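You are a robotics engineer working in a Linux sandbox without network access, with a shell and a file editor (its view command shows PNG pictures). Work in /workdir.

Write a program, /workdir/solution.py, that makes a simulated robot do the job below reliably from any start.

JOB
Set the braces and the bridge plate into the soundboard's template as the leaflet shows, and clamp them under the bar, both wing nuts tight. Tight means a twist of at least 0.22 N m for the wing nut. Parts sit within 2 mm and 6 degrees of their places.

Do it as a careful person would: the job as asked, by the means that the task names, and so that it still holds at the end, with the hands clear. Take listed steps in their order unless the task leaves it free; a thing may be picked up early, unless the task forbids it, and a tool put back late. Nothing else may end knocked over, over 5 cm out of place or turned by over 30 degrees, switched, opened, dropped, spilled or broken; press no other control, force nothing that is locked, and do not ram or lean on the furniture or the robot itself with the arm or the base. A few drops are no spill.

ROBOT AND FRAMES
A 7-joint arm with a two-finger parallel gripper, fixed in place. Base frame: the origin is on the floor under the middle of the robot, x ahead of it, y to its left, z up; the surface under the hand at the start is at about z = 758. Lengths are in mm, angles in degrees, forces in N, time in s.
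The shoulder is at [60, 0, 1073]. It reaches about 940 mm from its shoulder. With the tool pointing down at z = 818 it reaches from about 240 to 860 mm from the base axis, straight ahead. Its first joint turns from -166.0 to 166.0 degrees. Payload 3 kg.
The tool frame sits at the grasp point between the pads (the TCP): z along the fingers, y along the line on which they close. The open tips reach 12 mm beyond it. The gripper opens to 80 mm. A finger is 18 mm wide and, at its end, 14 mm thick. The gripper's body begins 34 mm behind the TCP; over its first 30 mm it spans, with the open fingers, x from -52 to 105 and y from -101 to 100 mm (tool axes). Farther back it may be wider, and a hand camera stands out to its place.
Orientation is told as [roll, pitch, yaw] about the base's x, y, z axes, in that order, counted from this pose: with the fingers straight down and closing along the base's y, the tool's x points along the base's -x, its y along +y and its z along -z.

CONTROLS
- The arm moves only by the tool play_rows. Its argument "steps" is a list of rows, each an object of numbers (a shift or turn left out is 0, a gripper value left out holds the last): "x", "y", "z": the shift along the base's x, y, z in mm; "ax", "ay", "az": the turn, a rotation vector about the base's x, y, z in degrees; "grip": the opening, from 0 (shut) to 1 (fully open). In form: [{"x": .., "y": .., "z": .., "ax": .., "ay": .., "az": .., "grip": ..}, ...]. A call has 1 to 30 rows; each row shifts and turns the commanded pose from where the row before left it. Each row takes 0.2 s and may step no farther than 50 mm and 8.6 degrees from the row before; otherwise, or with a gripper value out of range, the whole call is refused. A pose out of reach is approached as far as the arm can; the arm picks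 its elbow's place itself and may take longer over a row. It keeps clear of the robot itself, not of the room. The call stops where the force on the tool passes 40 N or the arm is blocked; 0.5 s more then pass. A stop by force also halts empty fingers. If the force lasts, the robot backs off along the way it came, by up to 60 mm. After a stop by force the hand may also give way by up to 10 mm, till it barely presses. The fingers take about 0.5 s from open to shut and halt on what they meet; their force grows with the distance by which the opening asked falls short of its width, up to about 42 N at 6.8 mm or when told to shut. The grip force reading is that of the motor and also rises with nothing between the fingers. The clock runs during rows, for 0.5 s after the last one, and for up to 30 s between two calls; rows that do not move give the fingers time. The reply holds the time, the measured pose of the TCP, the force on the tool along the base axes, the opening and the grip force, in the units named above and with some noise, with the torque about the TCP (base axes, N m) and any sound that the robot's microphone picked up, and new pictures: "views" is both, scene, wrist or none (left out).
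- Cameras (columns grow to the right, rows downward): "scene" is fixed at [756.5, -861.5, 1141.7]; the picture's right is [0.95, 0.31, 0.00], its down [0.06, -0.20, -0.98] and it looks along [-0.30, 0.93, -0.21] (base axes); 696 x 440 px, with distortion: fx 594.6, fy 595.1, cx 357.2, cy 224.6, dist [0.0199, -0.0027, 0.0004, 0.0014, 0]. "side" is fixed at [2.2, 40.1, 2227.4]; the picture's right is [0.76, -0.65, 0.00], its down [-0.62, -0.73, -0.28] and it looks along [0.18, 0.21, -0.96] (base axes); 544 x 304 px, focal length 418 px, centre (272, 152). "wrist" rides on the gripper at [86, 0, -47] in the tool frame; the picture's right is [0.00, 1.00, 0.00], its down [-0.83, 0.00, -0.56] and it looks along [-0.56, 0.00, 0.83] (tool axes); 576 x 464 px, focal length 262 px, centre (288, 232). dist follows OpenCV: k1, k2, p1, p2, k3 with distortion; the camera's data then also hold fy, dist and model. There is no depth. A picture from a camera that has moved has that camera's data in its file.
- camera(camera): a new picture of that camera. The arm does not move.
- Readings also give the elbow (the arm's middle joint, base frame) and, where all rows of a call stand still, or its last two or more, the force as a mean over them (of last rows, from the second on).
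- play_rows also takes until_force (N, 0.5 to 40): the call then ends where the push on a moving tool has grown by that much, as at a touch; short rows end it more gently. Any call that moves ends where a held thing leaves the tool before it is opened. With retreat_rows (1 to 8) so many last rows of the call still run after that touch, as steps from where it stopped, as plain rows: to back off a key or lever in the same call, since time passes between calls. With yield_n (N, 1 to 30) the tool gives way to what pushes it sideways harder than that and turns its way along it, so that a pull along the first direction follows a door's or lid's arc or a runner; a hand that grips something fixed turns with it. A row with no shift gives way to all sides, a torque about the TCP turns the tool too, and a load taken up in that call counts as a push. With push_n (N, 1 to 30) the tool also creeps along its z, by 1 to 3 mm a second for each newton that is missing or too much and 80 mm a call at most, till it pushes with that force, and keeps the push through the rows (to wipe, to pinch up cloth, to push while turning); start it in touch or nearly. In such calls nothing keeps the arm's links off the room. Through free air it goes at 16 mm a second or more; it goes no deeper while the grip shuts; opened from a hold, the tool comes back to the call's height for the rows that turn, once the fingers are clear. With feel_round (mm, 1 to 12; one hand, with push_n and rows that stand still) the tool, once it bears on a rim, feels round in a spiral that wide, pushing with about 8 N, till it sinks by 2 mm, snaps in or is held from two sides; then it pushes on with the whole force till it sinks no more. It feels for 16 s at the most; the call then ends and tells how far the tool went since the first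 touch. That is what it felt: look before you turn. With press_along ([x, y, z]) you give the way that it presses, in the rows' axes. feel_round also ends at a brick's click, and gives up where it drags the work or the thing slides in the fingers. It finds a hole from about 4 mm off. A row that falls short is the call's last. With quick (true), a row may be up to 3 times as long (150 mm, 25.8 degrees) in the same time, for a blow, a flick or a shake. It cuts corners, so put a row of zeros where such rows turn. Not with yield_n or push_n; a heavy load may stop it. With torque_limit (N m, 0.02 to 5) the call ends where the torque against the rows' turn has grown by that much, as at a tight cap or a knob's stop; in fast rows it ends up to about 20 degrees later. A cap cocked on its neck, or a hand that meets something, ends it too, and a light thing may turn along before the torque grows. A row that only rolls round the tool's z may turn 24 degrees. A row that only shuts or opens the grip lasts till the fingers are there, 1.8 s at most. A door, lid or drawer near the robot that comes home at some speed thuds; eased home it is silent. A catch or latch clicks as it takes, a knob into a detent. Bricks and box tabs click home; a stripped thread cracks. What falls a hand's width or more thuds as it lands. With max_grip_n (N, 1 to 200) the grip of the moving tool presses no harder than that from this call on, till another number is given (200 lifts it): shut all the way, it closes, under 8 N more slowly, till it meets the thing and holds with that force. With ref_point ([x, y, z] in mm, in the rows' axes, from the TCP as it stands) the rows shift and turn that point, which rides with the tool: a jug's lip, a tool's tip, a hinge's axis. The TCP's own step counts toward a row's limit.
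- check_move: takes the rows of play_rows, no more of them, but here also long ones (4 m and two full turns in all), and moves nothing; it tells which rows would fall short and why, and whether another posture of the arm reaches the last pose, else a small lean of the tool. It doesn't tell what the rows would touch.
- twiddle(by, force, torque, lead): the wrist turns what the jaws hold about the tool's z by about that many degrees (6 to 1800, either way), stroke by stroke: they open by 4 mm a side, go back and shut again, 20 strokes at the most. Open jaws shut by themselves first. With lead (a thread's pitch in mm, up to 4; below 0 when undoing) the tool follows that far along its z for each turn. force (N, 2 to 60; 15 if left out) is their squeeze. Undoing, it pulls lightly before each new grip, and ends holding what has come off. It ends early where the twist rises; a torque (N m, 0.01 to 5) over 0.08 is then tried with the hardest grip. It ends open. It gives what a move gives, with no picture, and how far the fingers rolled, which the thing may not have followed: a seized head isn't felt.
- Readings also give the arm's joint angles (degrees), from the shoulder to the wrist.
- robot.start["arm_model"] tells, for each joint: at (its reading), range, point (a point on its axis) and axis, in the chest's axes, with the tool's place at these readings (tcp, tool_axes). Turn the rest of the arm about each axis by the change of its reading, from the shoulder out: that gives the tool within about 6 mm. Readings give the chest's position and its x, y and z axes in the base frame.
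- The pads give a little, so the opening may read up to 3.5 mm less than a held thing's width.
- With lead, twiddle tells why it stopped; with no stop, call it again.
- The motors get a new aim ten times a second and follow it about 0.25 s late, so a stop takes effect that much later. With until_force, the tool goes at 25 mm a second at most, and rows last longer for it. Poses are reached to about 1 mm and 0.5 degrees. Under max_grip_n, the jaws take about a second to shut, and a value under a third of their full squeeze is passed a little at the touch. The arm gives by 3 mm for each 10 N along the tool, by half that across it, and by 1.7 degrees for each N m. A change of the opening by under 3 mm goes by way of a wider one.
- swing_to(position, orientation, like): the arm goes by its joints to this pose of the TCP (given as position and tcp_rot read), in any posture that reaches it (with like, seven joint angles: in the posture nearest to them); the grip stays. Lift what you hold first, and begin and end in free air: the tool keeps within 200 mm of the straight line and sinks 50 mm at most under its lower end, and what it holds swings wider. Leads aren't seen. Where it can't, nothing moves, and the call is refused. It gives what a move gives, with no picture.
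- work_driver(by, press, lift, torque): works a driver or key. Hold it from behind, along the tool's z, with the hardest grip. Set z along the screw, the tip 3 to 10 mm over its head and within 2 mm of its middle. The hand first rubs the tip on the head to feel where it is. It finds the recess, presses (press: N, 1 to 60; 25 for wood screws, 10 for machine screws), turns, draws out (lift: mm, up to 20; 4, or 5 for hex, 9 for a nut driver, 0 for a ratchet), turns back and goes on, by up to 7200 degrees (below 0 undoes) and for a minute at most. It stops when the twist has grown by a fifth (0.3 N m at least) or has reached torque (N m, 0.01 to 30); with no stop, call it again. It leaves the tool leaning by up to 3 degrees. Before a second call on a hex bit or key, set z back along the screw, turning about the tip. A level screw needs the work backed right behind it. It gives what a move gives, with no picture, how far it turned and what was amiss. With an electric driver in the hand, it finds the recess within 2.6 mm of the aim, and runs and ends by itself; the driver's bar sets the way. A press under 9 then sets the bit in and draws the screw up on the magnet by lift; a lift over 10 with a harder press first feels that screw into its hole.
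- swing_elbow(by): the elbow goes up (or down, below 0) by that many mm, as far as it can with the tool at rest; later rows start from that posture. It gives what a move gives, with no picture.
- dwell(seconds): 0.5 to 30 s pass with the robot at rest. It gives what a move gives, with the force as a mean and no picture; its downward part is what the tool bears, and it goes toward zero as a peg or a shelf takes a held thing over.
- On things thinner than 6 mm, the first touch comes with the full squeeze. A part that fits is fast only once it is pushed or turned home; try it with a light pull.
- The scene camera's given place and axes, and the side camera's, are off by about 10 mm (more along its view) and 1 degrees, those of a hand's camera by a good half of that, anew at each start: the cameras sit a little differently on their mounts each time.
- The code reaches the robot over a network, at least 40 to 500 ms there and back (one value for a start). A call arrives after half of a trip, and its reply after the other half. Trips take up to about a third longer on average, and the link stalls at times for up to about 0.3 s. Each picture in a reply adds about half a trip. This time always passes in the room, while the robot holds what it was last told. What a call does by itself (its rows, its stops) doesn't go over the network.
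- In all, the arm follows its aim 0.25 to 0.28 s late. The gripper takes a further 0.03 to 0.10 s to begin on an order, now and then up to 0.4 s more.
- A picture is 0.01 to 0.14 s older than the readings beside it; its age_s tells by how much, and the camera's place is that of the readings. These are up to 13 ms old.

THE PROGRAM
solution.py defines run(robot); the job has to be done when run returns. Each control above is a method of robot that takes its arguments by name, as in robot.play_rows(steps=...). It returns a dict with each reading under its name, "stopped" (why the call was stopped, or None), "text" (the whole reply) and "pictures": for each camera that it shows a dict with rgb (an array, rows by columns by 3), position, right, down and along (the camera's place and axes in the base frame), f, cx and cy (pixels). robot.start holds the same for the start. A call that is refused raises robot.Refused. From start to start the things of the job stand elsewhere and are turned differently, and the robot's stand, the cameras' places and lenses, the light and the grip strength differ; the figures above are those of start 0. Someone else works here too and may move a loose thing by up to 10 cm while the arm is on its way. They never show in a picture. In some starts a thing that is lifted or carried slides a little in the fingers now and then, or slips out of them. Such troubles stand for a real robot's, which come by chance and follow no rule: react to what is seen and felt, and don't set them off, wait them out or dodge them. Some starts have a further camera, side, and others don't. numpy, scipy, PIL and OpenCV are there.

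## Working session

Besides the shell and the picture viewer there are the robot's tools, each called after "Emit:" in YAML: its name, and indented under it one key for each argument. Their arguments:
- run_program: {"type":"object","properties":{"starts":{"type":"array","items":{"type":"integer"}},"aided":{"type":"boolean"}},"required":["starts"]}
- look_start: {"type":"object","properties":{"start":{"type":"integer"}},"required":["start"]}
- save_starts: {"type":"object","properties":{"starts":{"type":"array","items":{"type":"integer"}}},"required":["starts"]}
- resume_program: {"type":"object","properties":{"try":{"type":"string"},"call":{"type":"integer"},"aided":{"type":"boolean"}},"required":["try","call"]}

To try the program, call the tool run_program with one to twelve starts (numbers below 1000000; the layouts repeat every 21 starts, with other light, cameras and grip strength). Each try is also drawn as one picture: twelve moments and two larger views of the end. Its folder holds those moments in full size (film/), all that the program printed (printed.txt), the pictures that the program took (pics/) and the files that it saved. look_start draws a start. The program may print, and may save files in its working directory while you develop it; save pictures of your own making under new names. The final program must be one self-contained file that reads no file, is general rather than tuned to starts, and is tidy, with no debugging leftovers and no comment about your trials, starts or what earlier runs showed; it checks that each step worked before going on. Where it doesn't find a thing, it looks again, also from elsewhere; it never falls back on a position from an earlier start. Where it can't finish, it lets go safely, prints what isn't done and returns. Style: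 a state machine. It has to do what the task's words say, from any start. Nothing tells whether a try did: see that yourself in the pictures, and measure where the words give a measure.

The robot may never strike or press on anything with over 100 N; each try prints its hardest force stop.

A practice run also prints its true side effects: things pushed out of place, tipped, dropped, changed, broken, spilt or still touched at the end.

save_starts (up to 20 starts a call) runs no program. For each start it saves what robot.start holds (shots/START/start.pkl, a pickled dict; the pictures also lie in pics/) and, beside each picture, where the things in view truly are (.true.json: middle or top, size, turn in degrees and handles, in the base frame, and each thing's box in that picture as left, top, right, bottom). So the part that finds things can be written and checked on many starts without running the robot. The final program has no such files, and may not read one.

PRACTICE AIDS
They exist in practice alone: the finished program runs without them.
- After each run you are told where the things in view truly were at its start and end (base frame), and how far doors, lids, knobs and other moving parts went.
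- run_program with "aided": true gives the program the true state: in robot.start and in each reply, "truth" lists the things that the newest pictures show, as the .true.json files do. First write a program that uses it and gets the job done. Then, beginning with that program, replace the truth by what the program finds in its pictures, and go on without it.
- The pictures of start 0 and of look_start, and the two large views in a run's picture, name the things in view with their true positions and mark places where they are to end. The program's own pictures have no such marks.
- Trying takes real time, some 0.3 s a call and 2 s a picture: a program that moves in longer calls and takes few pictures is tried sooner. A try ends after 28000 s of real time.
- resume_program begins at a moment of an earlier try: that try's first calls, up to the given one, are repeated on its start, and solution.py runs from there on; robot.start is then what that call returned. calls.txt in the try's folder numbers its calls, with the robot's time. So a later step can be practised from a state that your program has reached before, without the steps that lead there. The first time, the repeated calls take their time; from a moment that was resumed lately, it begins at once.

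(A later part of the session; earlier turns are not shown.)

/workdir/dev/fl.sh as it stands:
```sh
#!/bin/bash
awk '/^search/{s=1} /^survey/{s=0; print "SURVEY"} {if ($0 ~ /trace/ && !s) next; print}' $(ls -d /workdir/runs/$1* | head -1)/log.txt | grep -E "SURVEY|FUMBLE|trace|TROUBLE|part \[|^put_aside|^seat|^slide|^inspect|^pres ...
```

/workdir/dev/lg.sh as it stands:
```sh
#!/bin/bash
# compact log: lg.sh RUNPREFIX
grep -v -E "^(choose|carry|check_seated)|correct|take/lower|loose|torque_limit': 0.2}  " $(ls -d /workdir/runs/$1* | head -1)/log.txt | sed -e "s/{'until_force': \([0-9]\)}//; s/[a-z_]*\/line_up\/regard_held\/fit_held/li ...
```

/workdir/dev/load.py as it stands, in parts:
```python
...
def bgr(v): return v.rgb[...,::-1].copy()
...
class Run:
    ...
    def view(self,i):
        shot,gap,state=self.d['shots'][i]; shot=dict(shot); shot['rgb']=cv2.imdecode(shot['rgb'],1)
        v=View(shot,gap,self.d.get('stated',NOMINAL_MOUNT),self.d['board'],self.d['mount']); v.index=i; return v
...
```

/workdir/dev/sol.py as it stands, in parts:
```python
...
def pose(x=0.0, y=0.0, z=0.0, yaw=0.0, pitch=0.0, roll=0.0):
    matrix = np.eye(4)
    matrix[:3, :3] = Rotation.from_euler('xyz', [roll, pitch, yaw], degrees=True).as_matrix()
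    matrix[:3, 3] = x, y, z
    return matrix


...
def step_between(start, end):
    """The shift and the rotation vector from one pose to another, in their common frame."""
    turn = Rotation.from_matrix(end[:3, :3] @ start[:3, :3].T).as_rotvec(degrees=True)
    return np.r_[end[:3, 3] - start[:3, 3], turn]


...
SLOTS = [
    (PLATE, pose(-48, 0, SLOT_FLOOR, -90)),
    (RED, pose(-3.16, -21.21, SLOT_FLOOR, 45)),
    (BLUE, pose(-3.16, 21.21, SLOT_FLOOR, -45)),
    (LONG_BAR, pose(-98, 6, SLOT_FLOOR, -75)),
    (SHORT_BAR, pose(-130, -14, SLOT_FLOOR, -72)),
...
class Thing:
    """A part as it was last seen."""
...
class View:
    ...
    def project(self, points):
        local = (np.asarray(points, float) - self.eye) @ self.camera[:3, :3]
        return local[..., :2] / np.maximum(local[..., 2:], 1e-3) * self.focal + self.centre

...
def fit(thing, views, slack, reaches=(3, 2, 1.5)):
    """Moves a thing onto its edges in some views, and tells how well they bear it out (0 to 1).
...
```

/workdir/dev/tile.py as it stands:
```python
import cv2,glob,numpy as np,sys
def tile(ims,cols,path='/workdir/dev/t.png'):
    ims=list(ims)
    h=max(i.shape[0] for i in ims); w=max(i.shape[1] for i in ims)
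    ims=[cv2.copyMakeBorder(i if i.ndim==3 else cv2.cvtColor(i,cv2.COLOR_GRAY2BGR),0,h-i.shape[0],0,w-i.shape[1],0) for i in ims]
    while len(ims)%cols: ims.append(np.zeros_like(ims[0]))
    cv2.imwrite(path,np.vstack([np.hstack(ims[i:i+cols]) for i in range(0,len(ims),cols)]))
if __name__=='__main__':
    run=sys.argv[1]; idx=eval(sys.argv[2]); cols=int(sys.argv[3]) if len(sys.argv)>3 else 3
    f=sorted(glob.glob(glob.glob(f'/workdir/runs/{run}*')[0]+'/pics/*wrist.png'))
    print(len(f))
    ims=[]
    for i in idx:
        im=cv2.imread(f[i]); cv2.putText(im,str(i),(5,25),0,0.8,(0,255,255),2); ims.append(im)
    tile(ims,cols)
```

```bash
cd /workdir && dev/fl.sh 046_start47 | head -100; dev/lg.sh 046_start47 | sed -n '/^seat blue/,/^seat red/p' | head -40
```

```text
SURVEY
 part [372.64 -43.87 14. ] 3 grasp (([ 0. , 0. , 14.2]), 180, ([0., 0.]), 36, (5.0)) 
seat bridge plate t 78.7 pic 14
 part [-276.44 176.68 0. ] 84 grasp (([-20. , 0. , 17.7]), 0, ([0., 0.]), 20, (1.2)) 
seat red-marked cross brace t 111.8 pic 17
 part [-319.87 -10.63 0. ] 90 grasp (([10. , 0. , 17.7]), 180, ([0., 0.]), 20, (0.0)) 
seat blue-marked cross brace t 153.5 pic 20
 -> [-0.08 21.78 30.2 ] [ -1.65 -5.46 -43.37] 0.29 p22
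 part [-2.62 21.47 24.51] -45 grasp (([10. , 0. , 17.7]), 180, ([0., 0.]), 20, (0.0)) 
press_home blue-marked cross brace t 211.9 pic 26
 TROUBLE the blue-marked cross brace does not go into its place
 TROUBLE the part has left the hand
 -> [-302.89 -2.87 -0.5 ] [ 0.58 -0.05 82.84] 0.88 p26
inspect blue-marked cross brace t 273.2 pic 29
 -> [ 0.73 -24.67 25.12] [ 39.88 -0.12 -134.91] LYING 0.85 p33
 part [ 0.73 -24.67 25.12] -135 grasp (([ 0. , 0. , 14.2]), 0, ([0., 0.]), 33, (2.0)) 
 TROUBLE the red-marked cross brace is not between the fingers
SURVEY
 -> [ -2.83 -21.16 19.99] [-0.8 -0.09 45.07] 0.84 p48
 part [-302.24 -2.79 0. ] 83 grasp (([-20. , 0. , 17.7]), 180, ([0., 0.]), 20, (6.0)) 
seat blue-marked cross brace t 440.4 pic 52
 part [-413.79 -135.8 0. ] -77 grasp (([ 0. , 0. , 17.7]), 0, ([0., 0.]), 20, (0.0)) 
 FUMBLE 60 45 [-104.57 19.56 79.86]
 -> [-106.48 18.56 24.02] [ -0.66 -0.07 103.85] LYING 0.92 p55
 part [-106.48 18.56 24.02] 104 grasp (([ 0. , 0. , 14.2]), 0, ([0., 0.]), 28, (2.0)) 
put_aside long tone bar t 542.0 pic 59
  in row 6: TOUCH [-0.26 2.28 3.03 -0.19 0.13 0.1 ]
 -> [233.7 129.68 -0.55] [ 0.59 -0.05 90.04] 0.92 p59
 part [233.7 129.68 -0.55] 90 grasp (([30. , 0. , 17.7]), 0, ([0., 0.]), 20, (1.8)) 
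seat long tone bar t 579.4 pic 63
 part [383.96 143.01 0. ] 50 grasp (([ 0. , 0. , 17.7]), 0, ([0., 0.]), 20, (0.0)) 
 FUMBLE 45 -45 [-131.63 -24.2 67.59]
 -> [-103.03 -14.46 24.12] [ 0.3 -0.08 106.25] 0.92 p66
 part [-103.03 -14.46 24.12] 106 grasp (([-21.7 , 0. , 24.96]), 0, ([ 0., -8.]), 14, (14.9)) 
seat short tone bar t 667.5 pic 70
 part [482.56 14.58 0. ] -19 grasp (([ 0. , 0. , 17.7]), 180, ([0., 0.]), 19, (0.5)) 
 -> [187.57 119.63 15.94] [ 5.99 -7.31 -162.03] ON BACK 0.45 p73
SURVEY
 -> [-1.25 66.97 21.69] [ -3.47 2.08 -134.26] 0.32 p87
 part [495.21 -51.65 0. ] 5 grasp (([ 0. , 0. , 17.7]), 0, ([0., 0.]), 19, (0.5)) 
seat finger brace t 842.2 pic 91
 part [501.56 -98.88 0. ] 29 grasp (([ 0. , 0. , 17.7]), 0, ([0., 0.]), 19, (0.5)) 
 FUMBLE 45 45 [ 0.43 63.93 66.85]
 -> [ 0.76 62.57 23.98] [-0.53 0.15 39.16] LYING 0.89 p94
 part [ 0.76 62.57 23.98] 39 grasp (([ 0. , 0. , 14.2]), 0, ([0., 0.]), 25, (3.0)) 
put_aside finger brace t 941.9 pic 98
  in row 7: TOUCH [ 0.98 -0.46 2.87 -0.22 0.01 0.21]
 -> [ 235.23 -129.69 -0.59] [ -1.4 0.29 -84.35] LYING 0.74 p98
 part [335.86 24.92 0. ] -5 grasp (([ 0. , 0. , 17.7]), 180, ([0., 0.]), 19, (0.5)) 
seat finger brace t 980.1 pic 102
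 part [ 235.23 -129.69 -0.59] -84 grasp None slide (0.0, 0.0, ([0., 0.]), ([23.48, -8.58]))
slide_clear finger brace t 992.7 pic 104
 -> [ 259.84 -138.51 -0.38] [ 0.62 -0.17 -84.69] LYING 0.92 p105
 part [ 259.84 -138.51 -0.38] -85 grasp (([ 0. , 0. , 14.2]), 180, ([0., 0.]), 25, (3.0)) 
put_aside finger brace t 1051.8 pic 109
  in row 7: TOUCH [-2.33 0.66 2.64 0.03 0.35 -0.31]
 -> [-211.7 -149.39 -0.25] [ 1.24 -0.44 -0.21] 0.81 p109
 part [-211.7 -149.39 -0.25] 0 grasp None slide (0.0, 0.0, ([0., 0.]), ([-25. , 0.09]))
slide_clear finger brace t 1070.4 pic 112
 -> [-236.7 -148.93 -0.59] [ 0.67 -0.36 -0.26] 0.87 p113
 part [-236.7 -148.93 -0.59] 0 grasp (([-5. , 0. , 17.7]), 180, ([0., 0.]), 19, (1.8)) 
 FUMBLE 45 45 [-38.6 -93.54 64.15]
 -> [-15.61 -70.88 23.96] [ -2.99 0.12 162.21] LYING 0.84 p117
 part [-15.61 -70.88 23.96] 162 grasp (([ 0. , 0. , 14.2]), 0, ([0., 0.]), 19, (9.0)) 
put_aside finger brace t 1161.7 pic 121
  in row 7: TOUCH [ 0.03 -0.57 2.1 0.08 -0.1 0.29]
 -> [ 235.51 -128.42 -0.38] [ 0.2 -0.06 -82.68] 0.9 p121
 part [ 235.51 -128.42 -0.38] -83 grasp None slide (0.0, 0.0, ([0., 0.]), ([ 13.63, -20.96]))
slide_clear finger brace t 1178.5 pic 124
 -> [ 250.1 -149.78 -0.49] [ -0.33 -0.09 -82.25] 0.75 p125
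 part [ 250.1 -149.78 -0.49] -82 grasp (([ 0. , 0. , 17.7]), 180, ([0., 0.]), 15, (2.5)) 
seat finger brace t 1231.1 pic 129
SURVEY
 -> [182.96 119.5 17.28] [ 0.39 -0.49 18.43] 0.78 p142
 part [182.96 119.5 17.28] 18 grasp (([ 0. , 0. , 17.7]), 180, ([0., 0.]), 19, (0.5)) 
 FUMBLE 45 45 [ 8.21 -66.02 65.35]
 -> [ 23.46 -50.64 24.1 ] [ 2.04 0.35 -3.92] LYING 0.91 p146
 part [ 23.46 -50.64 24.1 ] -4 grasp (([ 0. , 0. , 14.2]), 180, ([0., 0.]), 21, (5.0)) 
put_aside finger brace t 1392.6 pic 150
  in row 7: TOUCH [-0.8 -0.17 2.61 -0.15 0.2 -0.01]
 -> [-206.28 -185.66 -0.37] [-1.72 0.18 -1.88] LYING 0.91 p150
 part [-206.28 -185.66 -0.37] -2 grasp (([ 0. , 0. , 14.2]), 180, ([0., 0.]), 25, (3.0)) 
put_aside finger brace t 1425.3 pic 154
  in row 6: TOUCH [ 1.58 -0.2 2.74 -0. -0.06 -0.02]
 -> [-208.52 -181.71 -0.41] [-1.52 -0.06 10.63] LYING 0.91 p154
 part [-208.52 -181.71 -0.41] 11 grasp (([ 0. , 0. , 14.2]), 180, ([0., 0.]), 25, (3.0)) 
put_aside finger brace t 1460.3 pic 158
  in row 7: TOUCH [-0.88 1.63 2.08 -0.06 -0. 0.04]
 -> [-208.8 -153.58 -0.15] [ 0.74 0.07 -3.29] LYING 0.85 p158
 part [-208.8 -153.58 -0.15] -3 grasp (([ 0. , -3. , 14.2]), 90, ([0., 0.]), 52, (10.0)) slide (0.0, 0.0, ([0., 0.]), ([ -0.86, -14.98]))
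slide_clear finger brace t 1476.8 pic 161
 -> [-209.88 -166.91 -0.09] [-1.03 -0.11 -3.77] LYING 0.91 p162
 part [-209.88 -166.91 -0.09] -4 grasp (([ 0. , 0. , 14.2]), 180, ([0., 0.]), 17, (17.0)) slide (0.0, 0.0, ([0., 0.]), ([-12.32, -8.56]))
slide_clear finger brace t 1508.5 pic 165
 -> [-221.02 -174.84 -0.37] [-0.8 -0.1 -3.76] LYING 0.93 p166
 part [-221.02 -174.84 -0.37] -4 grasp (([ 0. , 0. , 14.2]), 180, ([0., 0.]), 25, (3.0)) 
put_aside finger brace t 1558.0 pic 170
  in row 7: TOUCH [-0.41 0.83 2.16 -0.16 0.15 -0.21]
 -> [-219.3 -153.74 -0.27] [ -2.03 0.15 -167.85] LYING 0.77 p170
 part [-219.3 -153.74 -0.27] -168 grasp None slide (0.0, 0.0, ([0., 0.]), ([-14.66, -3.16]))
seat blue-marked cross brace t 153.5 pic 20
 play seat/push_in/lower in row 11: TOUCH [-0.98 0.4 8.2 0.24 -0.02 -0.04] F [-0.3 -0.3 0.3] gap 7.2
 play seat/push_in/press {'push_n': 8, 'press_along': [0, 0, -1], 'feel_round': 3} in row 2: SANK [-0.48 0.8 4.5 -0.11 -0.24 -0.14] F [ 0.81 -0.44 7.63] gap 7.2
 play seat/push_in/lower in row 2: TOUCH [-0.48 0.9 4.4 -0.11 -0.24 -0.14] F [-0.4 -0.7 1. ] gap 7.2
 play seat/push_in/press {'push_n': 8, 'press_along': [0, 0, -1], 'feel_round': 3} in row 2: SANK [ 0.52 0.8 4.4 -0.11 0.33 -0.04] F [0.17 0.18 7.42] gap 7.2
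 fit check_seated blue-marked [ 0.32 0.75 3.95 -0.01 -2.29 0.31] 0.88 pics [20, 21]
search blue-marked cross brace t 187.9 pic 22
 trace blue-marked from [-2.73 21.98 24.93] to [-2.73 21.98 24.93] -45 -> [-0.08 21.78 30.2 ] [ -1.65 -5.46 -43.37] 0.29 pics [22, 23, 24]
 fit search blue-marked [ 0.2 0.56 4.01 -0.39 -2.29 0.3 ] 0.9 pics [22, 23, 24]
 part [-2.62 21.47 24.51] -45 grasp (([10. , 0. , 17.7]), 180, ([0., 0.]), 20, (0.0)) 
take blue-marked cross brace t 197.2 pic 25
 fit take/hover blue-marked [ 0.17 0.3 0. 0. -0. -0.01] 0.61 pics [25]
 play take/come_down/lower [ 0.75 -1.4 0.41 0.12 -0.14 0.03] F [-0.6 -0.4 -0.4] gap 19.8
 play take/grip {'max_grip_n': 200} [-0.25 0.3 -0.2 -0.3 0.14 0.01] F [-0. 0.23 0.15] gap 7.5
press_home blue-marked cross brace t 211.9 pic 26
 play press_home in row 1: TOUCH [-0.93 0.35 5.18 -0.29 -0.28 -0.18] F [ 0.5 -0.1 3.5] gap 7.5
 play press_home/push_in/lower in row 2: TOUCH [-0.83 0.45 5.18 -0.29 -0.28 -0.18] F [-0.3 -0.4 1.5] gap 7.5
 play press_home/push_in/press {'push_n': 8, 'press_along': [0, 0, -1], 'feel_round': 3} [-0.63 -0.95 4.78 0.06 -0.06 0.02] F [-0.2 1.01 7.26] gap 7.5
 play press_home [-0.73 -0.75 4.58 -0.01 0.01 0.02] F [0.89 6.2 9.8 ] gap 7.5
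 play press_home/push_in/lower in row 2: TOUCH [-1.03 -0.25 4.98 0.06 0.08 0.02] F [0.5 1.6 1.6] gap 7.5
 play press_home/push_in/press {'push_n': 8, 'press_along': [0, 0, -1], 'feel_round': 3} in row 2: SANK [-0.63 0.25 3.88 -0.36 -0.35 0.22] F [-0.21 0.67 7.71] gap 7.5
 TROUBLE the blue-marked cross brace does not go into its place
recover blue-marked cross brace t 246.2 pic 26
 EXC recover/clear_hand/travel the part has left the hand at [-318.29 -0. 83.6 ] gap 0.0 t 257.6 stopped in row 20: the held thing left the tool; the commanded pose is no
 TROUBLE the part has left the hand
recover blue-marked cross brace t 257.6 pic 26
search blue-marked cross brace t 259.2 pic 26
 trace blue-marked from [-226.57 18.08 84.39] to [-318.23 -9.7 66.13] 90 -> [-302.89 -2.87 -0.5 ] [ 0.58 -0.05 82.84] 0.88 pics [26, 27, 28]
inspect blue-marked cross brace t 273.2 pic 29
 fit inspect red-marked c [ 0.69 1.24 0.36 -1.96 -0.52 0.09] 0.31 pics [29, 30, 32, 31]
 fit inspect bridge plate [-0.05 0.34 -0.26 -0.99 -0.07 0.35] 0.96 pics [30, 29, 32, 31]
search red-marked cross brace t 290.9 pic 33
 trace red-marked c from [ -3.16 -21.21 20.5 ] to [ -3.16 -21.21 20.5 ] 45 -> [ 0.73 -24.67 25.12] [ 39.88 -0.12 -134.91] LYING 0.85 pics [33, 34, 35]
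 fit search red-marked c [ 0.45 2.4 1.41 17.96 0.09 0.08] 0.46 pics [33, 34, 35]
 part [ 0.73 -24.67 25.12] -135 grasp (([ 0. , 0. , 14.2]), 0, ([0., 0.]), 33, (2.0)) 
take red-marked cross brace t 303.4 pic 36
 fit take/hover red-marked c [ 0.1 -0.32 -0. -0. -0. -0.08] 0.61 pics [36]
 play take/come_down/lower [-1.84 0.17 -1.02 0.29 0.29 0.38] F [-0.5 1. 0.1] gap 33.1
 play take/grip {'max_grip_n': 200} [ 0.26 -0.53 6.09 -0.21 0.22 -0.02] F [ 1.69 -3.9 9.74] gap 9.4
 TROUBLE the red-marked cross brace is not between the fingers
```

```bash
cd /workdir/dev && grep -n "check_seated red\|check_seated blue\|search blue" ../runs/040_start41/log.txt ../runs/046_start47/log.txt | cut -c1-170; cat > v.py <<'E'
from load import *
np.set_printoptions(precision=2,suppress=True,linewidth=200)
ims=[]
for run,sets in (('046_start47',[(17,18),(20,21),(22,23,24)]),('040_start41',eval(sys.argv[1]))):
    R=Run(run)
    for s in sets:
        vs=[R.view(i) for i in s]
        for k,seat in SLOTS[1:3]:
            best=max((fit(Thing(k,seat@pose(roll=r)@pose(z=z)),vs,(1.5,1.5,2,8,2,1),(4,2,1.5)) for r in (-10,0,10) for z in (0,4)),key=lambda p:p[1])
            print(run,s,k.name[:4],step_between(np.eye(4),inv(seat)@best[0].pose),round(best[1],2))
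    for i in sets[1]+sets[2][:1]:
        v=R.view(i); c=v.project(np.array([[18,0,30.]]))[0]; Z=6
        ims.append(cv2.warpAffine(bgr(v),np.array([[Z,0,200-Z*c[0]],[0,Z,200-Z*c[1]]]),(400,400),flags=cv2.INTER_CUBIC))
cv2.imwrite('t.png',np.vstack([np.hstack(ims[:3]),np.hstack(ims[3:])]))
E
```

```text
../runs/040_start41/log.txt:30:check_seated red-marked cross brace t 144.3 pic 17
../runs/040_start41/log.txt:31:   fit check_seated red-marked c [-0.2   0.3  -0.91 -0.78  0.02  0.06] 0.84 pics [17, 18]
../runs/040_start41/log.txt:41:search blue-marked cross brace t 174.6 pic 20
../runs/040_start41/log.txt:57:check_seated blue-marked cross brace t 253.2 pic 24
../runs/040_start41/log.txt:58:   fit check_seated blue-marked  [ 1.29  0.59  4.3   0.04 -2.34 -0.  ] 0.87 pics [24, 25]
../runs/040_start41/log.txt:59:search blue-marked cross brace t 263.8 pic 26
../runs/040_start41/log.txt:61:   fit search blue-marked  [ 1.28  0.34  4.47 -0.14 -2.37  0.  ] 0.87 pics [26, 27, 28]
../runs/040_start41/log.txt:79:search blue-marked cross brace t 342.7 pic 30
../runs/040_start41/log.txt:112:check_seated blue-marked cross brace t 489.1 pic 45
../runs/040_start41/log.txt:113:   fit check_seated blue-marked  [ 0.32  0.06 -0.5   0.04  0.02  0.3 ] 0.86 pics [45, 46]
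../runs/046_start47/log.txt:33:check_seated red-marked cross brace t 115.8 pic 17
../runs/046_start47/log.txt:34:   fit check_seated red-marked c [ 0.55 -0.38 -0.47 -0.78 -0.07  0.06] 0.85 pics [17, 18]
../runs/046_start47/log.txt:50:check_seated blue-marked cross brace t 179.0 pic 20
../runs/046_start47/log.txt:51:   fit check_seated blue-marked  [ 0.32  0.75  3.95 -0.01 -2.29  0.31] 0.88 pics [20, 21]
../runs/046_start47/log.txt:52:search blue-marked cross brace t 187.9 pic 22
../runs/046_start47/log.txt:54:   fit search blue-marked  [ 0.2   0.56  4.01 -0.39 -2.29  0.3 ] 0.9 pics [22, 23, 24]
../runs/046_start47/log.txt:75:search blue-marked cross brace t 259.2 pic 26
../runs/046_start47/log.txt:128:check_seated blue-marked cross brace t 460.1 pic 52
../runs/046_start47/log.txt:129:   fit check_seated blue-marked  [ 0.23  0.17 -0.27  0.15 -0.08  0.19] 0.85 pics [52, 53]
```

```bash
cd /workdir/dev && python3 v.py "[(17,18),(24,25),(26,27,28)]"; for d in ../runs/0[2-4]*_start*; do [ -f $d/log.txt ] && awk -v d=$(basename $d) '/^seat blue/{s=1; printf "%s:", d; next} /^[a-z]/{if(s)print ""; s=0} s&&/play.*(lower|press)/&&!/correct/{match($0,/\[ *-?[0-9.]+ +-?[0-9.]+ +-?[0-9.]+ +-?[0-9.]+ +-?[0-9.]+ +-?[0-9.]+ *\]/); x=substr($0,RSTART+1,RLENGTH-2); split(x,a," "); printf " %s(%.1f %.1f z%.1f y%.1f)", ($0~/feel/?"F":"L"), 0.707*(a[1]-a[2]),0.707*(a[1]+a[2]),a[3],a[6]}' $d/log.txt; done
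```

```text
046_start47 (17, 18) red- [ 0.55 -0.4  -0.47 -0.85 -0.07  0.06] 0.85
046_start47 (17, 18) blue [ -0.79  -2.56  -1.59 -27.23  -0.5    0.1 ] 0.63
046_start47 (20, 21) red- [  0.61  -1.8   -0.18 -16.61   0.07   0.03] 0.31
046_start47 (20, 21) blue [ 0.32  0.75  3.95 -0.01 -2.29  0.31] 0.88
046_start47 (22, 23, 24) red- [  0.6   -1.86   0.25 -16.27   0.2    0.21] 0.21
046_start47 (22, 23, 24) blue [ 0.2   0.56  4.01 -0.41 -2.29  0.3 ] 0.9
040_start41 (17, 18) red- [-0.2   0.28 -0.91 -0.86  0.02  0.06] 0.84
040_start41 (17, 18) blue [ -0.66  -2.27  -2.2  -23.85  -0.48   0.02] 0.68
040_start41 (24, 25) red- [  0.48  -4.31   3.68 -59.59   0.12   0.23] 0.81
040_start41 (24, 25) blue [ 1.29  0.58  4.3  -0.02 -2.34 -0.  ] 0.87
040_start41 (26, 27, 28) red- [  0.19  -1.05   1.32 -17.34  -0.51  -0.16] 0.43
040_start41 (26, 27, 28) blue [ 1.28  0.34  4.47 -0.15 -2.37  0.  ] 0.87
020_start11: L(0.9 0.6 z7.9 y-0.2) F(0.1 -0.6 z-0.1 y-0.2)
020_start14: L(-0.5 -0.0 z6.6 y0.3) F(0.5 0.2 z-0.2 y-0.2)
020_start15: L(-0.2 0.5 z7.5 y-0.0) F(0.2 -0.0 z-1.3 y0.3)
020_start2: L(0.9 -0.2 z7.9 y-0.3) F(-0.2 0.6 z-0.4 y0.3)
020_start7: L(-0.9 0.5 z-0.3 y-0.4)
023_start15: L(0.6 -0.2 z-0.4 y0.2)
023_start18: L(0.4 1.5 z7.4 y-0.2) F(-0.8 0.7 z4.6 y1.0) L(-0.8 0.7 z4.6 y1.0) F(0.9 -0.2 z-0.5 y-0.4)
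023_start4: L(-0.7 -1.1 z7.7 y-0.2) F(-1.0 0.0 z-0.9 y1.4)
023_start7: L(-0.4 -0.2 z7.1 y0.1) F(-0.8 -0.1 z1.0 y-0.1) L(-0.9 0.0 z1.1 y-0.2) F(-0.7 0.0 z1.0 y-0.7) L(0.2 -0.3 z11.5 y-0.0) F(0.5 0.0 z4.5 y-0.3) L(0.6 -0.1 z4.5 y-0.3) F(-1.1 -0.2 z2.3 y-0.2) L(-1.0 -0.1 z2.3 y-0.3) F(-2.3 0.6 z2.5 y-0.0) L(-0.5 -0.3 z5.5 y-0.1) F(-2.4 0.3 z2.5 y-0.2) L(-2.3 0.0 z2.6 y-0.2) F(-1.0 0.5 z2.8 y-1.0)
023_start7: L(-1.1 0.2 z4.9 y-0.0) F(-0.5 -0.4 z1.7 y-0.4) L(-0.2 -0.6 z2.2 y-0.3) F(-1.3 0.3 z2.2 y-0.9) L(-0.3 0.2 z1.9 y-0.0) F(-0.5 0.3 z1.9 y-1.3) L(0.4 0.2 z4.5 y0.2) F(-0.5 -0.2 z1.7 y0.3)
023_start7: L(0.4 0.7 z19.0 y0.1) F(-4.2 0.8 z3.9 y-0.1) L(-4.3 0.9 z3.9 y-0.1) F(-4.4 0.2 z3.5 y-1.4) L(-0.4 -0.3 z12.8 y0.1) F(4.8 -0.6 z10.0 y0.2) L(4.7 -0.7 z10.2 y0.3) F(3.0 0.9 z10.3 y1.0) L(-0.5 0.0 z10.0 y0.1) F(-4.7 -0.3 z7.4 y-0.8) L(-4.8 -0.3 z7.3 y-0.8) F(-4.9 0.2 z6.9 y-1.2)
023_start7: L(-1.6 0.5 z13.5 y0.1) F(-5.1 0.8 z8.1 y-0.2) L(-0.2 0.5 z14.2 y-0.2) F(-4.2 0.5 z8.0 y-0.2) L(-4.1 0.4 z7.9 y-0.2) F(-4.2 -0.5 z8.3 y-0.0) L(0.6 0.0 z14.2 y-0.0) F(-3.9 -0.3 z8.9 y0.8) L(-3.9 -0.5 z8.9 y0.9) F(-4.3 1.3 z7.7 y0.6)
023_start7: L(-0.3 -0.3 z19.3 y-0.1) F(2.5 1.8 z12.2 y0.5) L(2.5 1.4 z12.4 y0.5) F(1.8 1.4 z9.4 y-0.9) L(1.6 0.8 z9.3 y-1.0) F(-0.1 -0.1 z9.0 y-2.3) L(0.1 -0.8 z10.0 y0.3) F(3.4 0.0 z8.9 y-0.1) L(-0.4 0.4 z8.7 y-0.1) F(-2.8 1.0 z8.6 y0.6)
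023_start7: L(-0.3 -0.1 z12.4 y0.2) F(1.4 1.5 z8.9 y0.9) L(1.4 1.0 z9.1 y0.4) F(1.8 -0.6 z9.0 y-0.1) L(-0.0 -0.2 z9.2 y0.0) F(0.1 0.6 z8.5 y-1.0) L(-0.2 1.0 z9.2 y0.1) F(-6.5 -0.5 z6.6 y-0.9)
023_start7: L(0.4 0.7 z13.7 y-0.2) F(3.0 0.6 z7.4 y-0.3) L(4.1 0.4 z7.4 y-0.3) F(2.9 -0.6 z5.7 y-1.8) L(2.7 -0.6 z6.0 y-1.9) F(13.5 -0.3 z7.2 y-0.8) L(-0.2 0.1 z9.2 y-0.1) F(-2.1 0.4 z6.3 y-1.2) L(-2.4 -0.0 z6.3 y-1.1) F(5.7 -1.1 z6.3 y-1.6) L(-1.2 0.4 z6.5 y-0.1) F(0.6 -0.9 z5.6 y-1.1)
023_start7: L(0.5 -0.2 z11.8 y0.1) F(-0.1 2.0 z6.0 y1.1) L(-0.5 1.9 z6.0 y1.1) F(6.6 -0.7 z5.3 y-0.6) L(1.3 -0.3 z7.3 y0.2) F(4.8 1.4 z5.4 y-0.1) L(6.2 1.4 z5.2 y0.6) F(7.4 -0.3 z5.4 y0.5) L(-0.4 0.1 z5.3 y0.1) F(6.2 1.2 z4.9 y-0.7)
023_start7: L(-0.1 0.2 z11.1 y0.3) F(-1.7 0.0 z4.9 y0.3) L(-2.1 -0.3 z5.0 y-0.0) F(4.7 1.7 z5.0 y1.2) L(0.3 0.2 z5.3 y-0.3) F(5.2 1.0 z4.3 y0.3) L(-0.0 0.3 z5.2 y-0.0) F(4.4 1.2 z4.2 y0.7)
023_start7: L(0.2 -0.3 z11.5 y0.4) F(7.7 -0.3 z4.6 y-0.6) L(0.2 -0.4 z4.2 y-0.4) F(4.2 2.4 z4.1 y1.9) L(-1.2 -0.6 z7.6 y-0.3) F(7.9 -0.9 z4.1 y-1.7)
023_start7: L(0.3 -1.0 z8.6 y0.0) F(6.7 2.0 z4.1 y-0.1) L(0.9 0.1 z8.6 y0.3) F(5.4 1.4 z3.9 y0.6) L(1.2 0.7 z3.5 y0.0) F(-0.1 0.6 z-0.3 y0.0)
025_start18: L(0.3 -0.5 z7.1 y-0.2) F(-0.9 -0.0 z-0.6 y0.3)
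026_start18: L(0.1 -0.4 z7.5 y-0.1) F(0.1 0.3 z-0.5 y0.1)
028_start16: L(-1.0 0.7 z0.3 y-0.0)
028_start18: L(-0.3 0.3 z0.1 y-0.0)
028_start19: L(0.7 0.1 z7.7 y0.1) F(0.6 -0.0 z-0.3 y0.1)
028_start7: L(0.5 -0.2 z3.1 y-0.1) F(-0.9 0.2 z0.0 y-0.5)
030_start0: L(0.2 0.3 z16.7 y-0.0) F(1.0 -0.4 z1.6 y0.2) L(1.0 -0.2 z1.7 y0.2) F(-0.4 -0.2 z2.1 y0.1)
030_start0: L(-0.0 0.3 z6.8 y0.2) F(1.3 0.1 z-0.4 y-0.4)
030_start5: L(0.4 -0.1 z7.2 y-0.3) F(1.0 0.6 z-0.6 y-0.5)
031_start7: L(-1.0 -0.4 z0.1 y0.1)
033_start21: L(-0.4 0.0 z7.7 y0.1) F(-0.2 1.0 z0.0 y-0.3)
033_start26: L(0.1 0.0 z0.0 y-0.1)
033_start27: L(-0.3 0.8 z0.0 y0.0)
033_start29: L(-0.1 0.1 z8.1 y-0.1) F(1.1 -0.6 z1.3 y-0.0) L(1.1 -0.6 z1.3 y-0.0) F(1.3 -0.1 z1.0 y-1.2)
033_start30: L(0.3 0.1 z-0.6 y0.2)
040_start31: L(-0.4 -0.2 z3.4 y0.2) F(0.5 -0.3 z-0.1 y-0.2)
040_start34: L(0.6 -0.4 z3.2 y-0.1) F(-0.3 0.2 z-0.4 y1.9)
040_start38: L(-0.2 0.0 z3.2 y0.3) F(0.5 0.0 z1.3 y-0.2) L(0.3 -0.1 z1.3 y-0.3) F(0.3 -0.3 z0.5 y-0.1)
040_start41: L(0.6 -0.5 z7.2 y0.2) F(-0.3 0.6 z2.9 y-0.1) L(-0.6 0.5 z3.4 y-0.2) F(0.3 0.6 z3.8 y0.2)
040_start41: L(0.5 0.1 z7.2 y-0.2) F(0.4 -0.1 z-0.9 y1.2)
040_start47: L(-0.6 -0.5 z-0.1 y-0.2)
045_start33: L(-0.9 0.9 z6.7 y-0.1) F(0.4 0.6 z-0.2 y-0.1)
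045_start38: L(-0.4 -0.3 z3.4 y0.0) F(0.6 -0.1 z-0.3 y0.2)
045_start41: L(0.5 -0.7 z2.7 y0.1) F(-0.6 -0.7 z-0.8 y0.0)
046_start34: L(0.7 -0.1 z0.1 y-0.1)
046_start47: L(-1.0 -0.4 z8.2 y-0.0) F(-0.9 0.2 z4.5 y-0.1) L(-1.0 0.3 z4.4 y-0.1) F(-0.2 0.9 z4.4 y-0.0)
046_start47: L(-0.3 -1.3 z7.9 y-0.4) F(0.1 -0.5 z5.1 y-1.1) L(-0.3 -0.6 z4.9 y-1.1) F(0.1 0.6 z-0.6 y0.2)
```

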